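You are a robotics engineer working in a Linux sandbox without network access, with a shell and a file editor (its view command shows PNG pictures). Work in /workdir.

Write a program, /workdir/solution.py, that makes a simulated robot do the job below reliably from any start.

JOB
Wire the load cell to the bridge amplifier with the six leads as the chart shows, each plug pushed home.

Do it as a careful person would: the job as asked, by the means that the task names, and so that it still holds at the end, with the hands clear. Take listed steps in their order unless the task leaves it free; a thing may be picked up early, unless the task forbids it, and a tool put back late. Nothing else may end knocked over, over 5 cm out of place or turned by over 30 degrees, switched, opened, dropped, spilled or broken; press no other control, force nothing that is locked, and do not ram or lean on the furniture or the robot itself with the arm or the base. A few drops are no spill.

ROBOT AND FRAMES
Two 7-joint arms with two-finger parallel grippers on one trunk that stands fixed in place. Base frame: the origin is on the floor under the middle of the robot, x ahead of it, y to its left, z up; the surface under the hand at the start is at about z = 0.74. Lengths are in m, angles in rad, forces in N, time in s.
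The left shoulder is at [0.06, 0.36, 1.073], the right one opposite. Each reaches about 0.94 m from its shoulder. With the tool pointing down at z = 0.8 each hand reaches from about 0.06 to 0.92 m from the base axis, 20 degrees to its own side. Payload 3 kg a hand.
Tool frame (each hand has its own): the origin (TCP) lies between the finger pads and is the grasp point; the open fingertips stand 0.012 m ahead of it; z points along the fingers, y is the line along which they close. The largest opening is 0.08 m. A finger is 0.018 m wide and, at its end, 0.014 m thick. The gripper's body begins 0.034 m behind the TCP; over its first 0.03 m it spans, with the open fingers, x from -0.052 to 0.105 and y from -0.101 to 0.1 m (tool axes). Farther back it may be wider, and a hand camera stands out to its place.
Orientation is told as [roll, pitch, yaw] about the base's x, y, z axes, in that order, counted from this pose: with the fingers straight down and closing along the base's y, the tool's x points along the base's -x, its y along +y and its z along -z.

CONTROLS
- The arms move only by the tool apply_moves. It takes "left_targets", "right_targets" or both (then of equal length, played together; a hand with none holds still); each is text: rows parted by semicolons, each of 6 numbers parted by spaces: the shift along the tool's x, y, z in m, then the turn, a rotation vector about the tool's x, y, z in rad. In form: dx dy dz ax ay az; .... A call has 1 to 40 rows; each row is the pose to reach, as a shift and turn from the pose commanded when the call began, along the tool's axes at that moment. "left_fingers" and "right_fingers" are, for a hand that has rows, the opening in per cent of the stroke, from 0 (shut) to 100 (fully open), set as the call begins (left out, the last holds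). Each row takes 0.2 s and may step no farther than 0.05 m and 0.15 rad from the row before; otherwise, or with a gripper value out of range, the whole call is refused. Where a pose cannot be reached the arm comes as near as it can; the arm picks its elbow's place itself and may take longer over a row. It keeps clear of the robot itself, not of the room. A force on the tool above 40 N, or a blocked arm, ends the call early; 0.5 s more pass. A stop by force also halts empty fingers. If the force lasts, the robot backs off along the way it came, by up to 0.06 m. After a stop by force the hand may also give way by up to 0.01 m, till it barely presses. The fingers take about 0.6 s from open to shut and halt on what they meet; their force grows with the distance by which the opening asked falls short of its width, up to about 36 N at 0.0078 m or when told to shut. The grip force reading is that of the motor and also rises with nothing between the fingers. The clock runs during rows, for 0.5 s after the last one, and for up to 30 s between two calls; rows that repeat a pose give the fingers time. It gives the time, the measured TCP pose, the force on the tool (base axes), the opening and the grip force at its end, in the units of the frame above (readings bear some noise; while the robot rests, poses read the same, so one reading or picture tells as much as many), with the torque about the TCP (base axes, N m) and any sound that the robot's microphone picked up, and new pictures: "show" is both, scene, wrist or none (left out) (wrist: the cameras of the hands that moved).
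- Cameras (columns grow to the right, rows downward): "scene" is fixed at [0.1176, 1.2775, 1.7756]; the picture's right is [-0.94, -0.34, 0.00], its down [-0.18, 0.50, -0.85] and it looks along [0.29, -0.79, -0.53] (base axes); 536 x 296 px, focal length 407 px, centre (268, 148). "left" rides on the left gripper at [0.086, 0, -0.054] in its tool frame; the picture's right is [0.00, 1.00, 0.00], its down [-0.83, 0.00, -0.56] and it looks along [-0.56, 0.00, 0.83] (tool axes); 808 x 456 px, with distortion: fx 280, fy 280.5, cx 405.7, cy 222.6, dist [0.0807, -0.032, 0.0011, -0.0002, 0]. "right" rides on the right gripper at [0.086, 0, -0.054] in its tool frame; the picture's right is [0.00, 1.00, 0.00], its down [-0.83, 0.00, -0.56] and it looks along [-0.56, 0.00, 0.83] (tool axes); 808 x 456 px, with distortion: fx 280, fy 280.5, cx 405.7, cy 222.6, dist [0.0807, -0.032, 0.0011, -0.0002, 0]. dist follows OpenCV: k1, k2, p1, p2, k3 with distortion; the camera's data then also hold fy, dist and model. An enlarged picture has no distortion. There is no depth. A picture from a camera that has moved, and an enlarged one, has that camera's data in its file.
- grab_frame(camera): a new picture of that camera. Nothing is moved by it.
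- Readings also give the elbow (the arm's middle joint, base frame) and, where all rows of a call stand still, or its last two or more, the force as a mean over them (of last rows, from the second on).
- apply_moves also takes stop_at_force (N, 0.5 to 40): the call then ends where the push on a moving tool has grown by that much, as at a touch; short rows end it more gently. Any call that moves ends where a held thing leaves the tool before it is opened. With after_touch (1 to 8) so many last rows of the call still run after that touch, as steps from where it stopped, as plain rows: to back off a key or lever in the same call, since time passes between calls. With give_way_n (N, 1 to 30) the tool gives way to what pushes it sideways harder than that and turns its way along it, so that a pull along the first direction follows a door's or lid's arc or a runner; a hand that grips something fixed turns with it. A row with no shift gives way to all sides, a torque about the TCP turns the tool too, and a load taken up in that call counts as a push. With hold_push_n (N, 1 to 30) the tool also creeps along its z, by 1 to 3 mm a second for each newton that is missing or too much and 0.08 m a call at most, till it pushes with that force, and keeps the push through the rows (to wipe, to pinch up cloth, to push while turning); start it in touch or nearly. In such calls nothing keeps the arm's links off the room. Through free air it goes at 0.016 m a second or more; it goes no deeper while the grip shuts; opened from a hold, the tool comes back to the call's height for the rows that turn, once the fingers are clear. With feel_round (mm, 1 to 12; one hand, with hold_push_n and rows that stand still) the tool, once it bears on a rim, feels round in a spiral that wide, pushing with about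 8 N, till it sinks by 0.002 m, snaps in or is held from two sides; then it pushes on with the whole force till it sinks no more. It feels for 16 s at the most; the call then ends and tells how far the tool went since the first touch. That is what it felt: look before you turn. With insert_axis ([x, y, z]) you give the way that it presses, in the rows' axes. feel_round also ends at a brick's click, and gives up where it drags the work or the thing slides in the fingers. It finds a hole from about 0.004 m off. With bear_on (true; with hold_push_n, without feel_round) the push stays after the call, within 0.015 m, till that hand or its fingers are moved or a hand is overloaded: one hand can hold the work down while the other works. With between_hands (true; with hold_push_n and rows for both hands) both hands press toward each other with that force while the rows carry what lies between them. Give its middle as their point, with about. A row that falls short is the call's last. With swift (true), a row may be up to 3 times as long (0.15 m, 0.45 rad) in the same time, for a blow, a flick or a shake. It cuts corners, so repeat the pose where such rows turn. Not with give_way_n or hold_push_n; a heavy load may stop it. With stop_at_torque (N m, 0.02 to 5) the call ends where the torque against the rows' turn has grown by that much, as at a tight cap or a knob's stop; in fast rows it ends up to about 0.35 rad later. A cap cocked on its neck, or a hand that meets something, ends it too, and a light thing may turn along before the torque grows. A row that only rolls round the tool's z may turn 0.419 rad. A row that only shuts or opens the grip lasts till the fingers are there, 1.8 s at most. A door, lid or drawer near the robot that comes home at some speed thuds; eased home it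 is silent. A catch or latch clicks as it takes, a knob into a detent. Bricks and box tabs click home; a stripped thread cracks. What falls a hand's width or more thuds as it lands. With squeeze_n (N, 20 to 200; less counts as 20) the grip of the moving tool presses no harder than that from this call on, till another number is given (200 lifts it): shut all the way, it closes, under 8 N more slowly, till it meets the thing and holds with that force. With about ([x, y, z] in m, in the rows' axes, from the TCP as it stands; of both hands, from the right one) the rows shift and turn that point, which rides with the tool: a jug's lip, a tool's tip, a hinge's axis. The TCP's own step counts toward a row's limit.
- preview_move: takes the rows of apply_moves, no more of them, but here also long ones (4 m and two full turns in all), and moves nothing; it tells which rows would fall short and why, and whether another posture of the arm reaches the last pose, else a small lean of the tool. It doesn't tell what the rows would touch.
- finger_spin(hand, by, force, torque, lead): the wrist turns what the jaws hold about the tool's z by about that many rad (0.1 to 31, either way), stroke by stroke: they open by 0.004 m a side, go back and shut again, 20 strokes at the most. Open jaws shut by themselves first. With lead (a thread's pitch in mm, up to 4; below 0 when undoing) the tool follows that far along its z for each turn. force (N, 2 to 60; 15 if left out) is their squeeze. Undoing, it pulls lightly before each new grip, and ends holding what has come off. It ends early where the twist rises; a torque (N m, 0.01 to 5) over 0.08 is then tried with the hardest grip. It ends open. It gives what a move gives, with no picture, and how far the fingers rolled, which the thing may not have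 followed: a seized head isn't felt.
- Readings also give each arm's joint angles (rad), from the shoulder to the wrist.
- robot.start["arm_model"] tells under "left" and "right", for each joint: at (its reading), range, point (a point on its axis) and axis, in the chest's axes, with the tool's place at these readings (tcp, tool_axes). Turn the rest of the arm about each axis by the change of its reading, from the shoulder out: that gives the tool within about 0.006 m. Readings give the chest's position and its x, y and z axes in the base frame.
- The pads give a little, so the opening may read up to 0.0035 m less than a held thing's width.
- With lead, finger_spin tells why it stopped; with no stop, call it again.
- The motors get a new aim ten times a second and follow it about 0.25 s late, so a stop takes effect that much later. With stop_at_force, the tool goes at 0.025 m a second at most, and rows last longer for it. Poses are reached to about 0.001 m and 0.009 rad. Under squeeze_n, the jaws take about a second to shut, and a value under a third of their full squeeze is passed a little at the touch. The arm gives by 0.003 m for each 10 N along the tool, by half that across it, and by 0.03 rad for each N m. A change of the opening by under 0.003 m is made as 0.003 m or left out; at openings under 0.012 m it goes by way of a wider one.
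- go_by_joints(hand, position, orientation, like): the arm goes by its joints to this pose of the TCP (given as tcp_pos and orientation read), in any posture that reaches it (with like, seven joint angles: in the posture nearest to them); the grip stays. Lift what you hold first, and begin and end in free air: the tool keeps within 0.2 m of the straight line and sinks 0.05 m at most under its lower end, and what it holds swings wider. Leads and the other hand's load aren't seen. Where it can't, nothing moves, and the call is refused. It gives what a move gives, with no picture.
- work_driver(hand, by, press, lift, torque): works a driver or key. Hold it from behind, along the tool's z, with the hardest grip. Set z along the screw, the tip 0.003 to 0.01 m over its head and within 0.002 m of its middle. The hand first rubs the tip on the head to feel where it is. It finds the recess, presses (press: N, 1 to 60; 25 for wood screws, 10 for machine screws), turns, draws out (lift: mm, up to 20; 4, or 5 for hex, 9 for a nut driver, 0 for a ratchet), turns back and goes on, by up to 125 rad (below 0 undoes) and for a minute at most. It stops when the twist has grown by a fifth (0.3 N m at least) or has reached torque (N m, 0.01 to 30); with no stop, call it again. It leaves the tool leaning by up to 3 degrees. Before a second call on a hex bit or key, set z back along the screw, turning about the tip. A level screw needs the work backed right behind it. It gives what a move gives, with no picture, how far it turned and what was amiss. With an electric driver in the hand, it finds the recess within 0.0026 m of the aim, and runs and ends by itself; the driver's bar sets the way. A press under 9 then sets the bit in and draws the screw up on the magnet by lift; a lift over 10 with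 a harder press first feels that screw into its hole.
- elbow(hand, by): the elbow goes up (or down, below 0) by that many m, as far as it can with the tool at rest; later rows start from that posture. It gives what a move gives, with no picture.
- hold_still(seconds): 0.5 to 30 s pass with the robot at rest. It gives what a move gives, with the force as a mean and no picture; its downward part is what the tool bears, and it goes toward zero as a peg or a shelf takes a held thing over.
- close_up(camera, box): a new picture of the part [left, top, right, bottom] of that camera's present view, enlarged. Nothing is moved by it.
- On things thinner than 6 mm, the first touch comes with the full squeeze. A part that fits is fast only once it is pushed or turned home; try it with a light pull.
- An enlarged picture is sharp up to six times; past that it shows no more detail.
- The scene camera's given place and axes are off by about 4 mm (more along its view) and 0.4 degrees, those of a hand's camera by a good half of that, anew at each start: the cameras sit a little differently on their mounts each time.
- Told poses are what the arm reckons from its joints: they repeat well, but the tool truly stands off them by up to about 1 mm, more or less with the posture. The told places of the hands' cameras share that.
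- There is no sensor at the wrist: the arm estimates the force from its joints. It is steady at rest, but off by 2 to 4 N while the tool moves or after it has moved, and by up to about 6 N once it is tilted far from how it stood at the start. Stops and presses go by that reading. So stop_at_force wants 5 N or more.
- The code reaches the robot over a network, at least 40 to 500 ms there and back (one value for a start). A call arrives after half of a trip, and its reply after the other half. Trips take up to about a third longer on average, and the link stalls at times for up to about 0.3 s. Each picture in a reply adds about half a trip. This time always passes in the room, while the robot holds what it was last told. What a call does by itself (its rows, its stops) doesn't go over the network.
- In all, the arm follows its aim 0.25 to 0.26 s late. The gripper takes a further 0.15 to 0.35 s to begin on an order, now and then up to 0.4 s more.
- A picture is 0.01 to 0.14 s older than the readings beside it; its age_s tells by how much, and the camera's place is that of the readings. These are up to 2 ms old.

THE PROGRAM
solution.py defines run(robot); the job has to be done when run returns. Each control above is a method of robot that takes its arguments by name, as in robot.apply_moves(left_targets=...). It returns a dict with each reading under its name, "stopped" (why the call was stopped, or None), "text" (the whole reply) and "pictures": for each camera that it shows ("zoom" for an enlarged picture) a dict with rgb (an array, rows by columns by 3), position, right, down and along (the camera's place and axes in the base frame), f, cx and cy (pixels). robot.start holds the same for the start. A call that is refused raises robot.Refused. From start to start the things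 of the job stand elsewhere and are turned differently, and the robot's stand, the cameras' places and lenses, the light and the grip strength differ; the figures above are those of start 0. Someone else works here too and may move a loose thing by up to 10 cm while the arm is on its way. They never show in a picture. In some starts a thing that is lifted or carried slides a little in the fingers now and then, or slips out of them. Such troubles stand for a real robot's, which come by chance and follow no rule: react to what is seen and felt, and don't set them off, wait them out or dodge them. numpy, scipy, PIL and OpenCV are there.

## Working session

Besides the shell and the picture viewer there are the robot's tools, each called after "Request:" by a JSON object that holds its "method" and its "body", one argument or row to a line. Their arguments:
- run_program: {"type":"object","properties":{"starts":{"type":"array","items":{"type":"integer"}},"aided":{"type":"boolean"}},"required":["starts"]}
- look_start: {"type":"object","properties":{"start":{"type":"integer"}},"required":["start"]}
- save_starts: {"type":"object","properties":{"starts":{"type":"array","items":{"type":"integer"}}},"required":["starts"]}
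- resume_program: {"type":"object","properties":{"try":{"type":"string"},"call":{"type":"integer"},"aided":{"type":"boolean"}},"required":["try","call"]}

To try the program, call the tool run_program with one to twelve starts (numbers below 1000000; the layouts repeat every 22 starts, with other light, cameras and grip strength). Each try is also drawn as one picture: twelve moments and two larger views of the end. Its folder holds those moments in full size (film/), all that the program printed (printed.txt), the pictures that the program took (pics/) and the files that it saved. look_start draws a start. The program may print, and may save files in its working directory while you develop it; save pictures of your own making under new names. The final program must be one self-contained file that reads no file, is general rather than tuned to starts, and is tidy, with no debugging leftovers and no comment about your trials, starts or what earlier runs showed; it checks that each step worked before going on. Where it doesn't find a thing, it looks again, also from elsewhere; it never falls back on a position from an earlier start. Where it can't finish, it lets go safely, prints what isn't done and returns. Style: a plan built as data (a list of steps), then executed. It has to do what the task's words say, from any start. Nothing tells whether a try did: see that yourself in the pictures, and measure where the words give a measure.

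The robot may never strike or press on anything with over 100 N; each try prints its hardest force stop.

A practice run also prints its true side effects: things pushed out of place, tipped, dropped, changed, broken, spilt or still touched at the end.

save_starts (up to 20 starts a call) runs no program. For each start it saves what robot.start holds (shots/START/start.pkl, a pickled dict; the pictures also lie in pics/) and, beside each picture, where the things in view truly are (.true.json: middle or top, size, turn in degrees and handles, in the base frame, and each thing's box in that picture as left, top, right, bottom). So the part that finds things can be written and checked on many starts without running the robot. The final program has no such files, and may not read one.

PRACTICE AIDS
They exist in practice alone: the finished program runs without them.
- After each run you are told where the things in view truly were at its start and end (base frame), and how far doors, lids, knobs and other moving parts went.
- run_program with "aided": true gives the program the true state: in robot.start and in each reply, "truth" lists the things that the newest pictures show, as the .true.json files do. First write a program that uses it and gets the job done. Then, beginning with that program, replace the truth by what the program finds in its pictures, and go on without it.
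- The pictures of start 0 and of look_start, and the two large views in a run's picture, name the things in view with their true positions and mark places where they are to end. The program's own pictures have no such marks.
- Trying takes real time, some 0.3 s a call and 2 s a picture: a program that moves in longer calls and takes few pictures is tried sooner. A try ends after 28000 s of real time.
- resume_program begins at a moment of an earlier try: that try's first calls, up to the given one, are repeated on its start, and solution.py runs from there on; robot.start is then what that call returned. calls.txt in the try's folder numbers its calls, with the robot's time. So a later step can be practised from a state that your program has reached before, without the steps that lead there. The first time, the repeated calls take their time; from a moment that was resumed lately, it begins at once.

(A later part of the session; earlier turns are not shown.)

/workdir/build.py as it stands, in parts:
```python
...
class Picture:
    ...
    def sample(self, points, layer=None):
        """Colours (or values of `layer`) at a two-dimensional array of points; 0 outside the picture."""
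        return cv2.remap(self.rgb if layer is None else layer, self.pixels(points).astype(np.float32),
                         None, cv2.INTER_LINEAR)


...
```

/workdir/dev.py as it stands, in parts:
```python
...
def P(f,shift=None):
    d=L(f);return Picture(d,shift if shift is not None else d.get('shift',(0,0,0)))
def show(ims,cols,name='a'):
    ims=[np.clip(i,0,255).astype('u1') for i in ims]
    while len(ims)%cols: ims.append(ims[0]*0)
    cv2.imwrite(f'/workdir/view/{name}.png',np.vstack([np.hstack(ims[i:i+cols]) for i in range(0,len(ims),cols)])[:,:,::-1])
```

View /workdir/view/a.png

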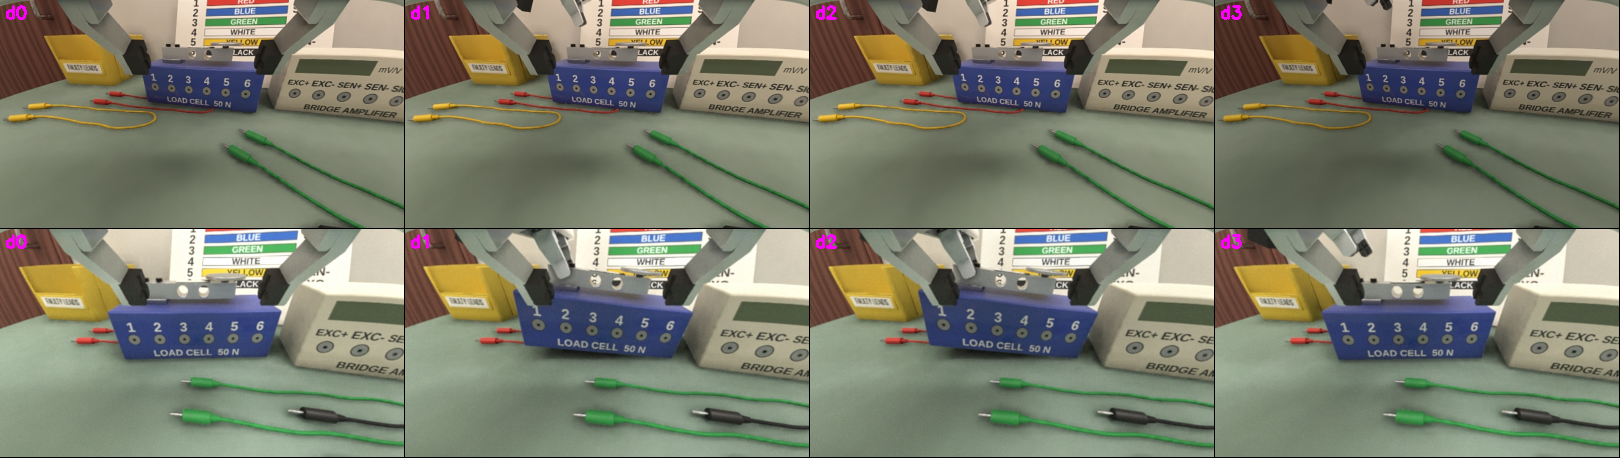

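```bash
cd /workdir && ls && wc -l src/*.py && cat src/*.py
```

```text
build.py
dev.py
kin.py
lib0.py
mont.py
pics
runs
shots
solution.py
src
start0
sv
t_pull.py
util.py
view
   49 src/10_head.py
   55 src/20_picture.py
  128 src/30_box.py
  232 total
"""Wire the load cell to the bridge amplifier with the six leads of the hook-up chart."""

from dataclasses import dataclass, field

import cv2
import numpy as np
from scipy import ndimage
from scipy.optimize import least_squares, minimize
from scipy.spatial.transform import Rotation

# The hook-up chart (load cell socket, lead, amplifier socket) and the panels' labels from left to right.
CHART = [("1", "red", "EXC+"), ("2", "blue", "SEN+"), ("3", "green", "SIG+"),
         ("4", "white", "SIG-"), ("5", "yellow", "SEN-"), ("6", "black", "EXC-")]
LABELS = {"cell": ["1", "2", "3", "4", "5", "6"],
          "amplifier": ["EXC+", "EXC-", "SEN+", "SEN-", "SIG+", "SIG-"]}
COLOURS = [colour for _, colour, _ in CHART]

# Sizes of the things, in m.
BENCH = 0.74
BOX_WIDTH, BOX_DEPTH = 0.236, 0.10
BOX_HEIGHT = {"cell": 0.083, "amplifier": 0.107}
SOCKET_PITCH, SOCKET_HEIGHT, SOCKET_RADIUS = 0.037, 0.040, 0.0093
PIN, BODY, SLEEVE = 0.014, 0.030, 0.007
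PLUG_RADIUS, CORD_RADIUS = 0.006, 0.002

HANDS = ("left", "right")
UP = np.array([0.0, 0.0, 1.0])
FINGERS_DOWN = np.diag([-1.0, 1.0, -1.0])
CAMERA_MOUNT = np.array([0.086, 0.0, -0.054])
rad = np.radians


def unit(v):
    return np.asarray(v, float) / np.linalg.norm(v)


def heading(yaw):
    return np.array([np.cos(yaw), np.sin(yaw), 0.0])


def wrap(angle):
    return (angle + np.pi) % (2 * np.pi) - np.pi


def attitude(yaw, tilt=0.0, roll=0.0):
    """Tool axes with the camera trailing the heading `yaw` and the fingers swung ahead by `tilt`."""
    return Rotation.from_euler("yxz", [-tilt, roll, yaw]).as_matrix() @ FINGERS_DOWN


# ---------------------------------------------------------------- pictures

class Picture:
    """A camera picture with the geometry that ties it to the base frame."""

    def __init__(self, data, shift=(0.0, 0.0, 0.0)):
        self.rgb = np.asarray(data["rgb"], np.float32)
        self.axes = np.array([data["right"], data["down"], data["along"]], float)
        self.position = np.asarray(data["position"], float) + np.asarray(shift) @ self.axes
        self.f = np.array([data["f"], data.get("fy") or data["f"]], float)
        self.centre = np.array([data["cx"], data["cy"]], float)
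        self.dist = np.zeros(5) if data.get("dist") is None else np.asarray(data["dist"], float)
        self.size = np.array(self.rgb.shape[1::-1])

    def pixels(self, points):
        """Pixel of each point; points that the lens cannot see fall far outside the picture."""
        local = (np.asarray(points, float) - self.position) @ self.axes.T
        depth = np.maximum(local[..., 2], 1e-4)
        x, y = local[..., 0] / depth, local[..., 1] / depth
        r2 = x * x + y * y
        if self.dist.any():
            k1, k2, p1, p2, k3 = self.dist
            gain = 1 + r2 * (k1 + r2 * (k2 + r2 * k3))
            x, y = (x * gain + 2 * p1 * x * y + p2 * (r2 + 2 * x * x),
                    y * gain + p1 * (r2 + 2 * y * y) + 2 * p2 * x * y)
        return np.where((r2 < 3.0)[..., None], np.stack([x, y], -1) * self.f + self.centre, -1e4)

    def rays(self, pixels):
        matrix = np.array([[self.f[0], 0, self.centre[0]], [0, self.f[1], self.centre[1]], [0, 0, 1]])
        flat = cv2.undistortPointsIter(np.asarray(pixels, float).reshape(-1, 1, 2), matrix, self.dist,
                                       None, None, (3, 30, 1e-9)).reshape(-1, 2)
        return np.c_[flat, np.ones(len(flat))] @ self.axes

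    def slide(self, points, origin, normal):
        """The points moved along their lines of sight into a plane."""
        sight = np.asarray(points, float) - self.position
        return self.position + sight * ((origin - self.position) @ normal / (sight @ normal))[..., None]

    def shows(self, points, margin=1):
        pixels = self.pixels(points)
        return ((pixels >= margin) & (pixels <= self.size - 1 - margin)).all(-1)

    def sample(self, points, layer=None):
        """Colours (or values of `layer`) at a two-dimensional array of points; 0 outside the picture."""
        return cv2.remap(self.rgb if layer is None else layer, self.pixels(points).astype(np.float32),
                         None, cv2.INTER_LINEAR)


def peaks(score, least, spacing):
    """Row and column of the local maxima over `least`, the highest first."""
    top = cv2.dilate(score, np.ones((spacing, spacing), np.uint8))
    found = np.argwhere((score >= top) & (score > least))
    return found[np.argsort(-score[found[:, 0], found[:, 1]])]


# ---------------------------------------------------------------- the two instruments

SOCKET_OFFSETS = (2.5 - np.arange(6)) * SOCKET_PITCH


@dataclass
class Box:
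    """An instrument, placed by the middle of its socket row; `yaw` is the heading into its panel."""
    name: str
    middle: np.ndarray
    yaw: float
    slope: float = 0.0

    @property
    def inward(self):
        return heading(self.yaw)

    @property
    def leftward(self):
        return heading(self.yaw + np.pi / 2)

    def at(self, inward, leftward, height):
        """A point given from the foot of the panel's middle."""
        foot = np.array([self.middle[0], self.middle[1], BENCH])
        return foot + inward * self.inward + leftward * self.leftward + height * UP

    def local(self, points):
        return (np.asarray(points) - self.at(0, 0, 0)) @ np.array([self.inward, self.leftward, UP]).T

    def sockets(self):
        return self.middle + SOCKET_OFFSETS[:, None] * (self.leftward + self.slope * UP)

    def blocks(self):
        """Low and high corners, in the box's frame, of the blocks that it is made of."""
        case = ([0, -BOX_WIDTH / 2, 0], [BOX_DEPTH, BOX_WIDTH / 2, BOX_HEIGHT[self.name]])
        if self.name == "cell":
            return np.array([case, ([0.037, -0.06, 0], [0.063, 0.09, 0.12]), ([0.02, -0.075, 0], [0.08, -0.013, 0.122])])
        return np.array([case, ([-0.013, -0.104, 0.074], [0, -0.082, 0.098])])


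def socket_template(name, step):
    offsets = np.arange(-0.012, 0.01201, step)
    radius = np.hypot(*np.meshgrid(offsets, offsets))
    disc, panel = (1.0, 0.25) if name == "cell" else (0.5, 1.0)
    shade = np.select([radius < 0.0023, radius < SOCKET_RADIUS - 0.0008, radius < SOCKET_RADIUS], [0.2, disc, 0.15], panel)
    return cv2.GaussianBlur(shade.astype(np.float32), (0, 0), 1.0)


def find_box(picture, name):
    """Search a picture for a whole row of six sockets of this instrument."""
    step, level = 0.001, np.array([0, 0, BENCH + SOCKET_HEIGHT])
    template = socket_template(name, step)
    ys, zs = np.arange(-0.6, 0.6, step), level[2] + np.arange(-0.024, 0.0241, step)
    spots = []
    for x in np.arange(0.60, 0.98, 0.015):
        grid = np.stack(np.broadcast_arrays(x, ys[None, :], zs[:, None]), -1)
        strip = picture.sample(grid)
        score = cv2.matchTemplate(strip[..., :2].mean(-1), template, cv2.TM_CCOEFF_NORMED)
        for row, column in peaks(score, 0.55, 15):
            patch = strip[row:row + len(template), column:column + len(template)]
            panel = np.median(patch[:, [0, -1]].reshape(-1, 3), axis=0)
            if patch.sum(-1).min() > 0 and (panel[2] > 1.4 * panel[0]) == (name == "cell"):
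                spot = grid[row + len(template) // 2, column + len(template) // 2]
                spots.append([*picture.slide(spot, level, UP), score[row, column]])
    if len(spots) < 6:
        return None
    spots = np.array(spots)
    apart = np.linalg.norm(spots[:, None, :3] - spots[None, :, :3], axis=-1)
    spots = spots[~((apart < 0.012) & (spots[None, :, 3] > spots[:, None, 3])).any(1)]
    best, best_score = None, 3.0
    for first in spots[:, :3]:
        for last in spots[:, :3]:
            span = first - last
            if abs(np.linalg.norm(span) / (5 * SOCKET_PITCH) - 1) > 0.09 or span[1] < 1.5 * abs(span[0]):
                continue
            miss = np.linalg.norm(np.linspace(first, last, 6)[:, None] - spots[None, :, :3], axis=-1)
            score = np.where(miss < 0.004, spots[:, 3], 0).max(1).sum()
            if score > best_score:
                scale = 5 * SOCKET_PITCH / np.linalg.norm(span)
                middle = picture.position + ((first + last) / 2 - picture.position) * scale
                best, best_score = Box(name, middle, np.arctan2(-span[0], span[1])), score
    return best


def find_ring(picture, box, guess, reach):
    """Middle of the socket ring near `guess` on the panel, or None; a plug may hide a part of it."""
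    step = 0.00025
    offsets = np.arange(-reach - 0.012, reach + 0.012, step)
    grid = guess + offsets[None, :, None] * box.leftward + offsets[:, None, None] * UP
    if not picture.shows(guess + 0.011 * np.array([box.leftward, -box.leftward, UP, -UP])).all():
        return None
    colour = np.log(cv2.GaussianBlur(picture.sample(grid), (0, 0), 1.2) + 8)
    panel = colour[..., 2] - colour[..., 0] if box.name == "cell" else colour.mean(-1)
    slope = np.stack(np.gradient(panel)[::-1], -1)
    slope /= np.linalg.norm(slope, axis=-1, keepdims=True) + 0.02
    span = np.arange(-44, 45) * step
    outward = np.stack(np.meshgrid(span, span), -1)
    radius = np.linalg.norm(outward, axis=-1, keepdims=True) + 1e-9
    weight = np.exp(-0.5 * ((radius - SOCKET_RADIUS) / 0.0003) ** 2)
    score = cv2.matchTemplate(slope.astype(np.float32), (outward / radius * weight / weight.sum()).astype(np.float32),
                              cv2.TM_CCORR)
    if score.max() < 0.3:
        return None
    row, column = ndimage.center_of_mass(np.maximum(score - 0.85 * score.max(), 0))
    return guess + (offsets[44] + column * step) * box.leftward + (offsets[44] + row * step) * UP


def fit_box(box, pictures, reach=0.006):
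    """The box's place fitted to the socket rings that the pictures show near it, or None."""
    seen = [(picture, index, ring) for picture in pictures for index, socket in enumerate(box.sockets())
            for ring in [find_ring(picture, box, socket, reach)] if ring is not None]
    if len({index for _, index, _ in seen}) < 3:
        return None

    def misses(x):
        sockets = Box(box.name, x[:3], x[3], x[4]).sockets()
        return np.array([np.cross(unit(ring - picture.position), sockets[index] - picture.position)
                         for picture, index, ring in seen])

    def residuals(x):
        return np.r_[misses(x).ravel() / 0.0002, (x[2] - BENCH - SOCKET_HEIGHT) / 0.003, x[4] / 0.004]

    x = least_squares(residuals, np.r_[box.middle, box.yaw, box.slope], loss="soft_l1", x_scale=0.001).x
    if np.median(np.linalg.norm(misses(x), axis=1)) > 0.001:
        return None
    return Box(box.name, x[:3], x[3], x[4])
```

```bash
cd /workdir && cat lib0.py kin.py util.py dev.py mont.py t_pull.py; ls runs
```

```text
import numpy as np, cv2, pickle, time, os
from scipy.spatial.transform import Rotation as Rot
R0=np.diag([-1.,1,-1])
def ori(yaw=0,tilt=0,roll=0):
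    return Rot.from_euler('xyz',[roll,-tilt,yaw]).as_matrix()@R0
D=np.radians
class Bot:
    def __init__(s,robot):
        s.r=robot; s.last=robot.start; s.n=0
    def pose(s,h):
        return np.array(s.last[h+'_tcp_pos']),Rot.from_euler('xyz',s.last[h+'_orientation']).as_matrix()@R0
    def rows(s,h,p,R,n=None,step=0.045,turn=0.14):
        p0,Ra=s.pose(h)
        if p is None:p=p0
        if R is None:R=Ra
        d=Ra.T@(np.asarray(p)-p0); w=Rot.from_matrix(Ra.T@R).as_rotvec()
        m=max(1,int(np.ceil(max(np.linalg.norm(d)/step,np.linalg.norm(w)/turn))))
        if n is None: return m
        return ';'.join(' '.join('%.5f'%v for v in np.r_[d,w]*(i+1)/n) for i in range(n))
    def go(s,left=None,right=None,step=0.045,say=True,**kw):
        t={h:v for h,v in (('left',left),('right',right)) if v is not None}
        n=min(40,max(s.rows(h,*v,step=step) for h,v in t.items()))
        for h,v in t.items(): kw[h+'_targets']=s.rows(h,*v,n=n)
        t0=time.time()
        s.last=s.r.apply_moves(**kw)
        if say:
            for h in t: s.say(h)
        return s.last
    def say(s,h):
        r=s.last
        print('t',r['time'],h,r[h+'_tcp_pos'],r[h+'_orientation'],'F',r[h+'_wrist_force'],'w',r[h+'_grip_width'],r[h+'_grasp_force'],'q',r[h+'_joint angles'],r['stopped'])
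    def save(s,name,pic):
        pic=dict(pic); pic['state']={k:v for k,v in s.last.items() if k!='pictures'}
        pickle.dump(pic,open(name+'.pkl','wb'))
        return pic
    def snap(s,cam,name):
        r=s.r.grab_frame(camera=cam)
        if 'truth' in r: s.last['truth']=r['truth']
        return s.save(name,r['pictures'][cam])
    def zoom(s,cam,box,name):
        r=s.r.close_up(camera=cam,box=[int(v) for v in box])
        return s.save(name,r['pictures']['zoom'])
def campose(c,yaw,tilt):
    R=ori(D(yaw),D(tilt));return np.array(c)-R@[0.086,0,-0.054],R
import numpy as np, pickle
from scipy.spatial.transform import Rotation as Rot
from scipy.optimize import least_squares
AM=pickle.load(open('/workdir/shots/0/start.pkl','rb'))['arm_model']
def fk(h,q):
    m=AM[h];R=np.eye(3);t=np.array([0,0,1.073]);P=[]
    for a,p,d in zip(m['axis'],m['point'],np.asarray(q)-m['at']):
        p=np.array(p);P.append(t+R@p)
        Q=Rot.from_rotvec(np.array(a)*d).as_matrix();t=t+R@(p-Q@p);R=R@Q
    return t+R@m['tcp'],R@np.array(m['tool_axes']).T,P
def ik(h,p,R,q0=None):
    m=AM[h];lo,hi=np.array(m['range']).T
    def f(q):
        a,B,_=fk(h,q);return np.r_[a-p,0.2*Rot.from_matrix(B@R.T).as_rotvec()]
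    r=least_squares(f,m['at'] if q0 is None else q0,bounds=(lo,hi),max_nfev=60);return r.x,np.linalg.norm(r.fun)
import pickle, json, numpy as np, cv2
def proj(p,P):
    P=np.asarray(P,float)-np.asarray(p['position'])
    x=P@np.asarray(p['right']);y=P@np.asarray(p['down']);z=P@np.asarray(p['along'])
    x=x/z;y=y/z
    ok=(z>0.01)
    if p.get('dist') is not None:
        k1,k2,p1,p2,k3=p['dist'];r2=x*x+y*y
        ok&=r2<3.2
        g=1+k1*r2+k2*r2*r2+k3*r2**3
        x,y=x*g+2*p1*x*y+p2*(r2+2*x*x),y*g+p1*(r2+2*y*y)+2*p2*x*y
    u=p['f']*x+p['cx'];v=p.get('fy',p['f'])*y+p['cy']
    return np.where(ok,u,-1e4),np.where(ok,v,-1e4)
def ortho(p,z=0.745,res=0.002,x0=1.05,x1=0.3,y0=0.55,y1=-0.7):
    X,Y=np.meshgrid(np.arange(x0,x1,-res),np.arange(y0,y1,-res),indexing='ij')
    u,v=proj(p,np.stack([X,Y,np.full_like(X,z)],-1))
    return cv2.remap(p['rgb'],u.astype('f4'),v.astype('f4'),cv2.INTER_LINEAR),Y
def ray(p,u,v):
    pts=np.stack([np.atleast_1d(u),np.atleast_1d(v)],-1).astype('f8')
    K=np.array([[p['f'],0,p['cx']],[0,p.get('fy',p['f']),p['cy']],[0,0,1]])
    d=p.get('dist'); d=np.zeros(5) if d is None else np.asarray(d,float)
    n=cv2.undistortPointsIter(pts.reshape(-1,1,2),K,d,None,None,(3,30,1e-9)).reshape(-1,2)
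    r=n[:,:1]*p['right']+n[:,1:]*p['down']+p['along']
    return r/np.linalg.norm(r,axis=1,keepdims=True)
def hit(p,u,v,n,d):
    r=ray(p,u,v);n=np.asarray(n,float)
    return p['position']+r*((d-p['position']@n)/(r@n))[:,None]
def tri(obs):
    A=np.zeros((3,3));b=np.zeros(3)
    for p,u,v in obs:
        r=ray(p,u,v)[0];M=np.eye(3)-np.outer(r,r);A+=M;b+=M@p['position']
    return np.linalg.solve(A,b)
def L(f): return pickle.load(open(f,'rb'))
import glob,pickle,json,time,sys
exec(compile(''.join(open(f).read() for f in sorted(glob.glob('/workdir/src/*.py'))),'/workdir/build.py','exec'))
open('/workdir/build.py','w').write(''.join(open(f).read() for f in sorted(glob.glob('/workdir/src/*.py'))))
np.set_printoptions(precision=4,suppress=True,linewidth=200)
def L(f): return pickle.load(open(f,'rb'))
def P(f,shift=None):
    d=L(f);return Picture(d,shift if shift is not None else d.get('shift',(0,0,0)))
def show(ims,cols,name='a'):
    ims=[np.clip(i,0,255).astype('u1') for i in ims]
    while len(ims)%cols: ims.append(ims[0]*0)
    cv2.imwrite(f'/workdir/view/{name}.png',np.vstack([np.hstack(ims[i:i+cols]) for i in range(0,len(ims),cols)])[:,:,::-1])
import sys,pickle,cv2,numpy as np,os
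# usage: mont.py out cols scale files...   (pictures of the hand cameras are turned upright)
out,cols,scale=sys.argv[1],int(sys.argv[2]),float(sys.argv[3])
ims=[]
for f in sys.argv[4:]:
    im=pickle.load(open(f,'rb'))['rgb'][:,:,::-1] if f.endswith('pkl') else cv2.imread(f)
    if 'scene' not in f and 'film' not in f and 'view/' not in f: im=im[::-1,::-1]
    k=min(808/im.shape[1],456/im.shape[0])*scale
    im=cv2.resize(im,None,fx=k,fy=k,interpolation=cv2.INTER_AREA if k<1 else cv2.INTER_CUBIC)
    c=np.zeros((int(456*scale)+1,int(808*scale)+1,3),'u1');c[:im.shape[0],:im.shape[1]]=im
    cv2.putText(c,os.path.basename(f)[:-4],(5,18),0,0.55,(255,0,255),2);ims.append(c)
while len(ims)%cols: ims.append(ims[0]*0)
cv2.imwrite('/workdir/view/'+out+'.png',np.vstack([np.hstack(ims[i:i+cols]) for i in range(0,len(ims),cols)]))
def look(b,name):
    p=Picture(b.snap('right',name));x=find_box(p,'cell')
    return x and (fit_box(x,[p]) or x)
def run(robot):
    b=Bot(robot)
    T=robot.start['truth']
    c=np.mean([np.array(t['centre']) for t in T if t['name']=='red plug'],0)
    b.go(left=([0.7,0.25,0.98],ori(D(-90),D(30))),right=campose([0.54,c[1]-0.27,0.88],10,25),left_fingers=65,say=False)
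    b0=look(b,'d0')
    R=ori(b0.yaw-D(90),D(30));g=b0.at(0.05,0.074,0.103)
    b.go(left=(g+UP*0.05,R))
    b.go(left=(g,R),step=0.01,stop_at_force=8);print(g)
    r=b.go(left=(None,None),left_fingers=0)
    g,R=b.pose('left')
    piv=b0.at(0.05,-0.105,0)
    for i in range(1,6):
        Q=Rot.from_rotvec(b0.inward*D(2*i)).as_matrix()
        r=b.go(left=(piv+Q@(g-piv),Q@R),step=0.002)
    b.snap('right','d1')
    b.last=robot.hold_still(seconds=15);b.say('left')
    b.snap('right','d2')
    b.go(left=(g,R),step=0.002)
    r=b.go(left=(None,None),left_fingers=65)
    b.go(left=(g+UP*0.05,R))
    b1=look(b,'d3')
    print('moved',b1 and ((b1.middle-b0.middle).round(3),round(np.degrees(b1.yaw-b0.yaw),1)))
003_start2
004_start2
005_start2
006_start0
006_start21
006_start3
007_start0
007_start3
007_start5
008_start0
008_start21
009_start0
009_start1
009_start10
009_start2
009_start3
009_start4
009_start5
009_start6
009_start7
009_start8
009_start9
010_start11
010_start12
010_start13
010_start14
010_start15
010_start16
010_start17
010_start18
010_start19
010_start20
010_start21
011_start0
011_start11
011_start13
011_start21
012_start11
012_start21
```

```bash
cd /workdir && cat > /tmp/o.py <<'E'
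from dev import *
def mosaic(i,res=0.0015):
    X,Y=np.meshgrid(np.arange(0.98,0.30,-res),np.arange(0.60,-0.68,-res),indexing='ij')
    G=np.stack([X,Y,X*0+0.745],-1)
    a=P(f'sv/{i}/topl.pkl').sample(G);b=P(f'sv/{i}/topr.pkl').sample(G)
    m=np.where((Y>0)[...,None],a,b).astype('u1').copy()
    cv2.putText(m,str(i),(5,25),0,0.9,(255,0,255),2)
    return m
ids=list(map(int,sys.argv[2:]))
show([mosaic(i) for i in ids],2,sys.argv[1])
E
PYTHONPATH=. python /tmp/o.py a 0 1 2 3 4 5; PYTHONPATH=. python /tmp/o.py b 6 7 8 9 10 11 12 13;  PYTHONPATH=. python /tmp/o.py c 14 15 16 17 18 19 20 21
```

```text
Traceback (most recent call last):
  File "/tmp/o.py", line 1, in <module>
    from dev import *
  File "/workdir/dev.py", line 2, in <module>
    exec(compile(''.join(open(f).read() for f in sorted(glob.glob('/workdir/src/*.py'))),'/workdir/build.py','exec'))
    ~~~~^^^^^^^^^^^^^^^^^^^^^^^^^^^^^^^^^^^^^^^^^^^^^^^^^^^^^^^^^^^^^^^^^^^^^^^^^^^^^^^^^^^^^^^^^^^^^^^^^^^^^^^^^^^^^
  File "/workdir/build.py", line 5, in <module>
    import cv2
ModuleNotFoundError: No module named 'cv2'
Traceback (most recent call last):
  File "/tmp/o.py", line 1, in <module>
    from dev import *
  File "/workdir/dev.py", line 2, in <module>
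    exec(compile(''.join(open(f).read() for f in sorted(glob.glob('/workdir/src/*.py'))),'/workdir/build.py','exec'))
    ~~~~^^^^^^^^^^^^^^^^^^^^^^^^^^^^^^^^^^^^^^^^^^^^^^^^^^^^^^^^^^^^^^^^^^^^^^^^^^^^^^^^^^^^^^^^^^^^^^^^^^^^^^^^^^^^^
  File "/workdir/build.py", line 5, in <module>
    import cv2
ModuleNotFoundError: No module named 'cv2'
Traceback (most recent call last):
  File "/tmp/o.py", line 1, in <module>
    from dev import *
  File "/workdir/dev.py", line 2, in <module>
    exec(compile(''.join(open(f).read() for f in sorted(glob.glob('/workdir/src/*.py'))),'/workdir/build.py','exec'))
    ~~~~^^^^^^^^^^^^^^^^^^^^^^^^^^^^^^^^^^^^^^^^^^^^^^^^^^^^^^^^^^^^^^^^^^^^^^^^^^^^^^^^^^^^^^^^^^^^^^^^^^^^^^^^^^^^^
  File "/workdir/build.py", line 5, in <module>
    import cv2
ModuleNotFoundError: No module named 'cv2'
```

View /workdir/view/a.png

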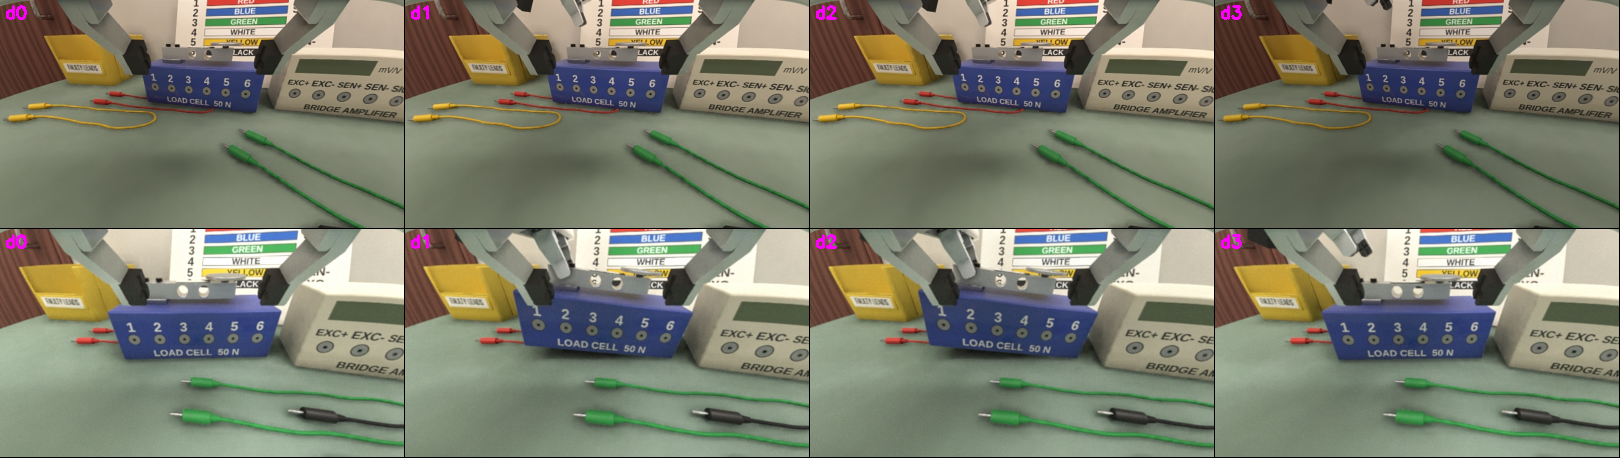

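```bash
cd /workdir && cp /tmp/o.py ov.py && python ov.py a 0 1 2 3 4 5; python ov.py b 6 7 8 9 10 11 12 13;  python ov.py c 14 15 16 17 18 19 20 21; echo $PYTHONPATH
```

```text
(no output)
```

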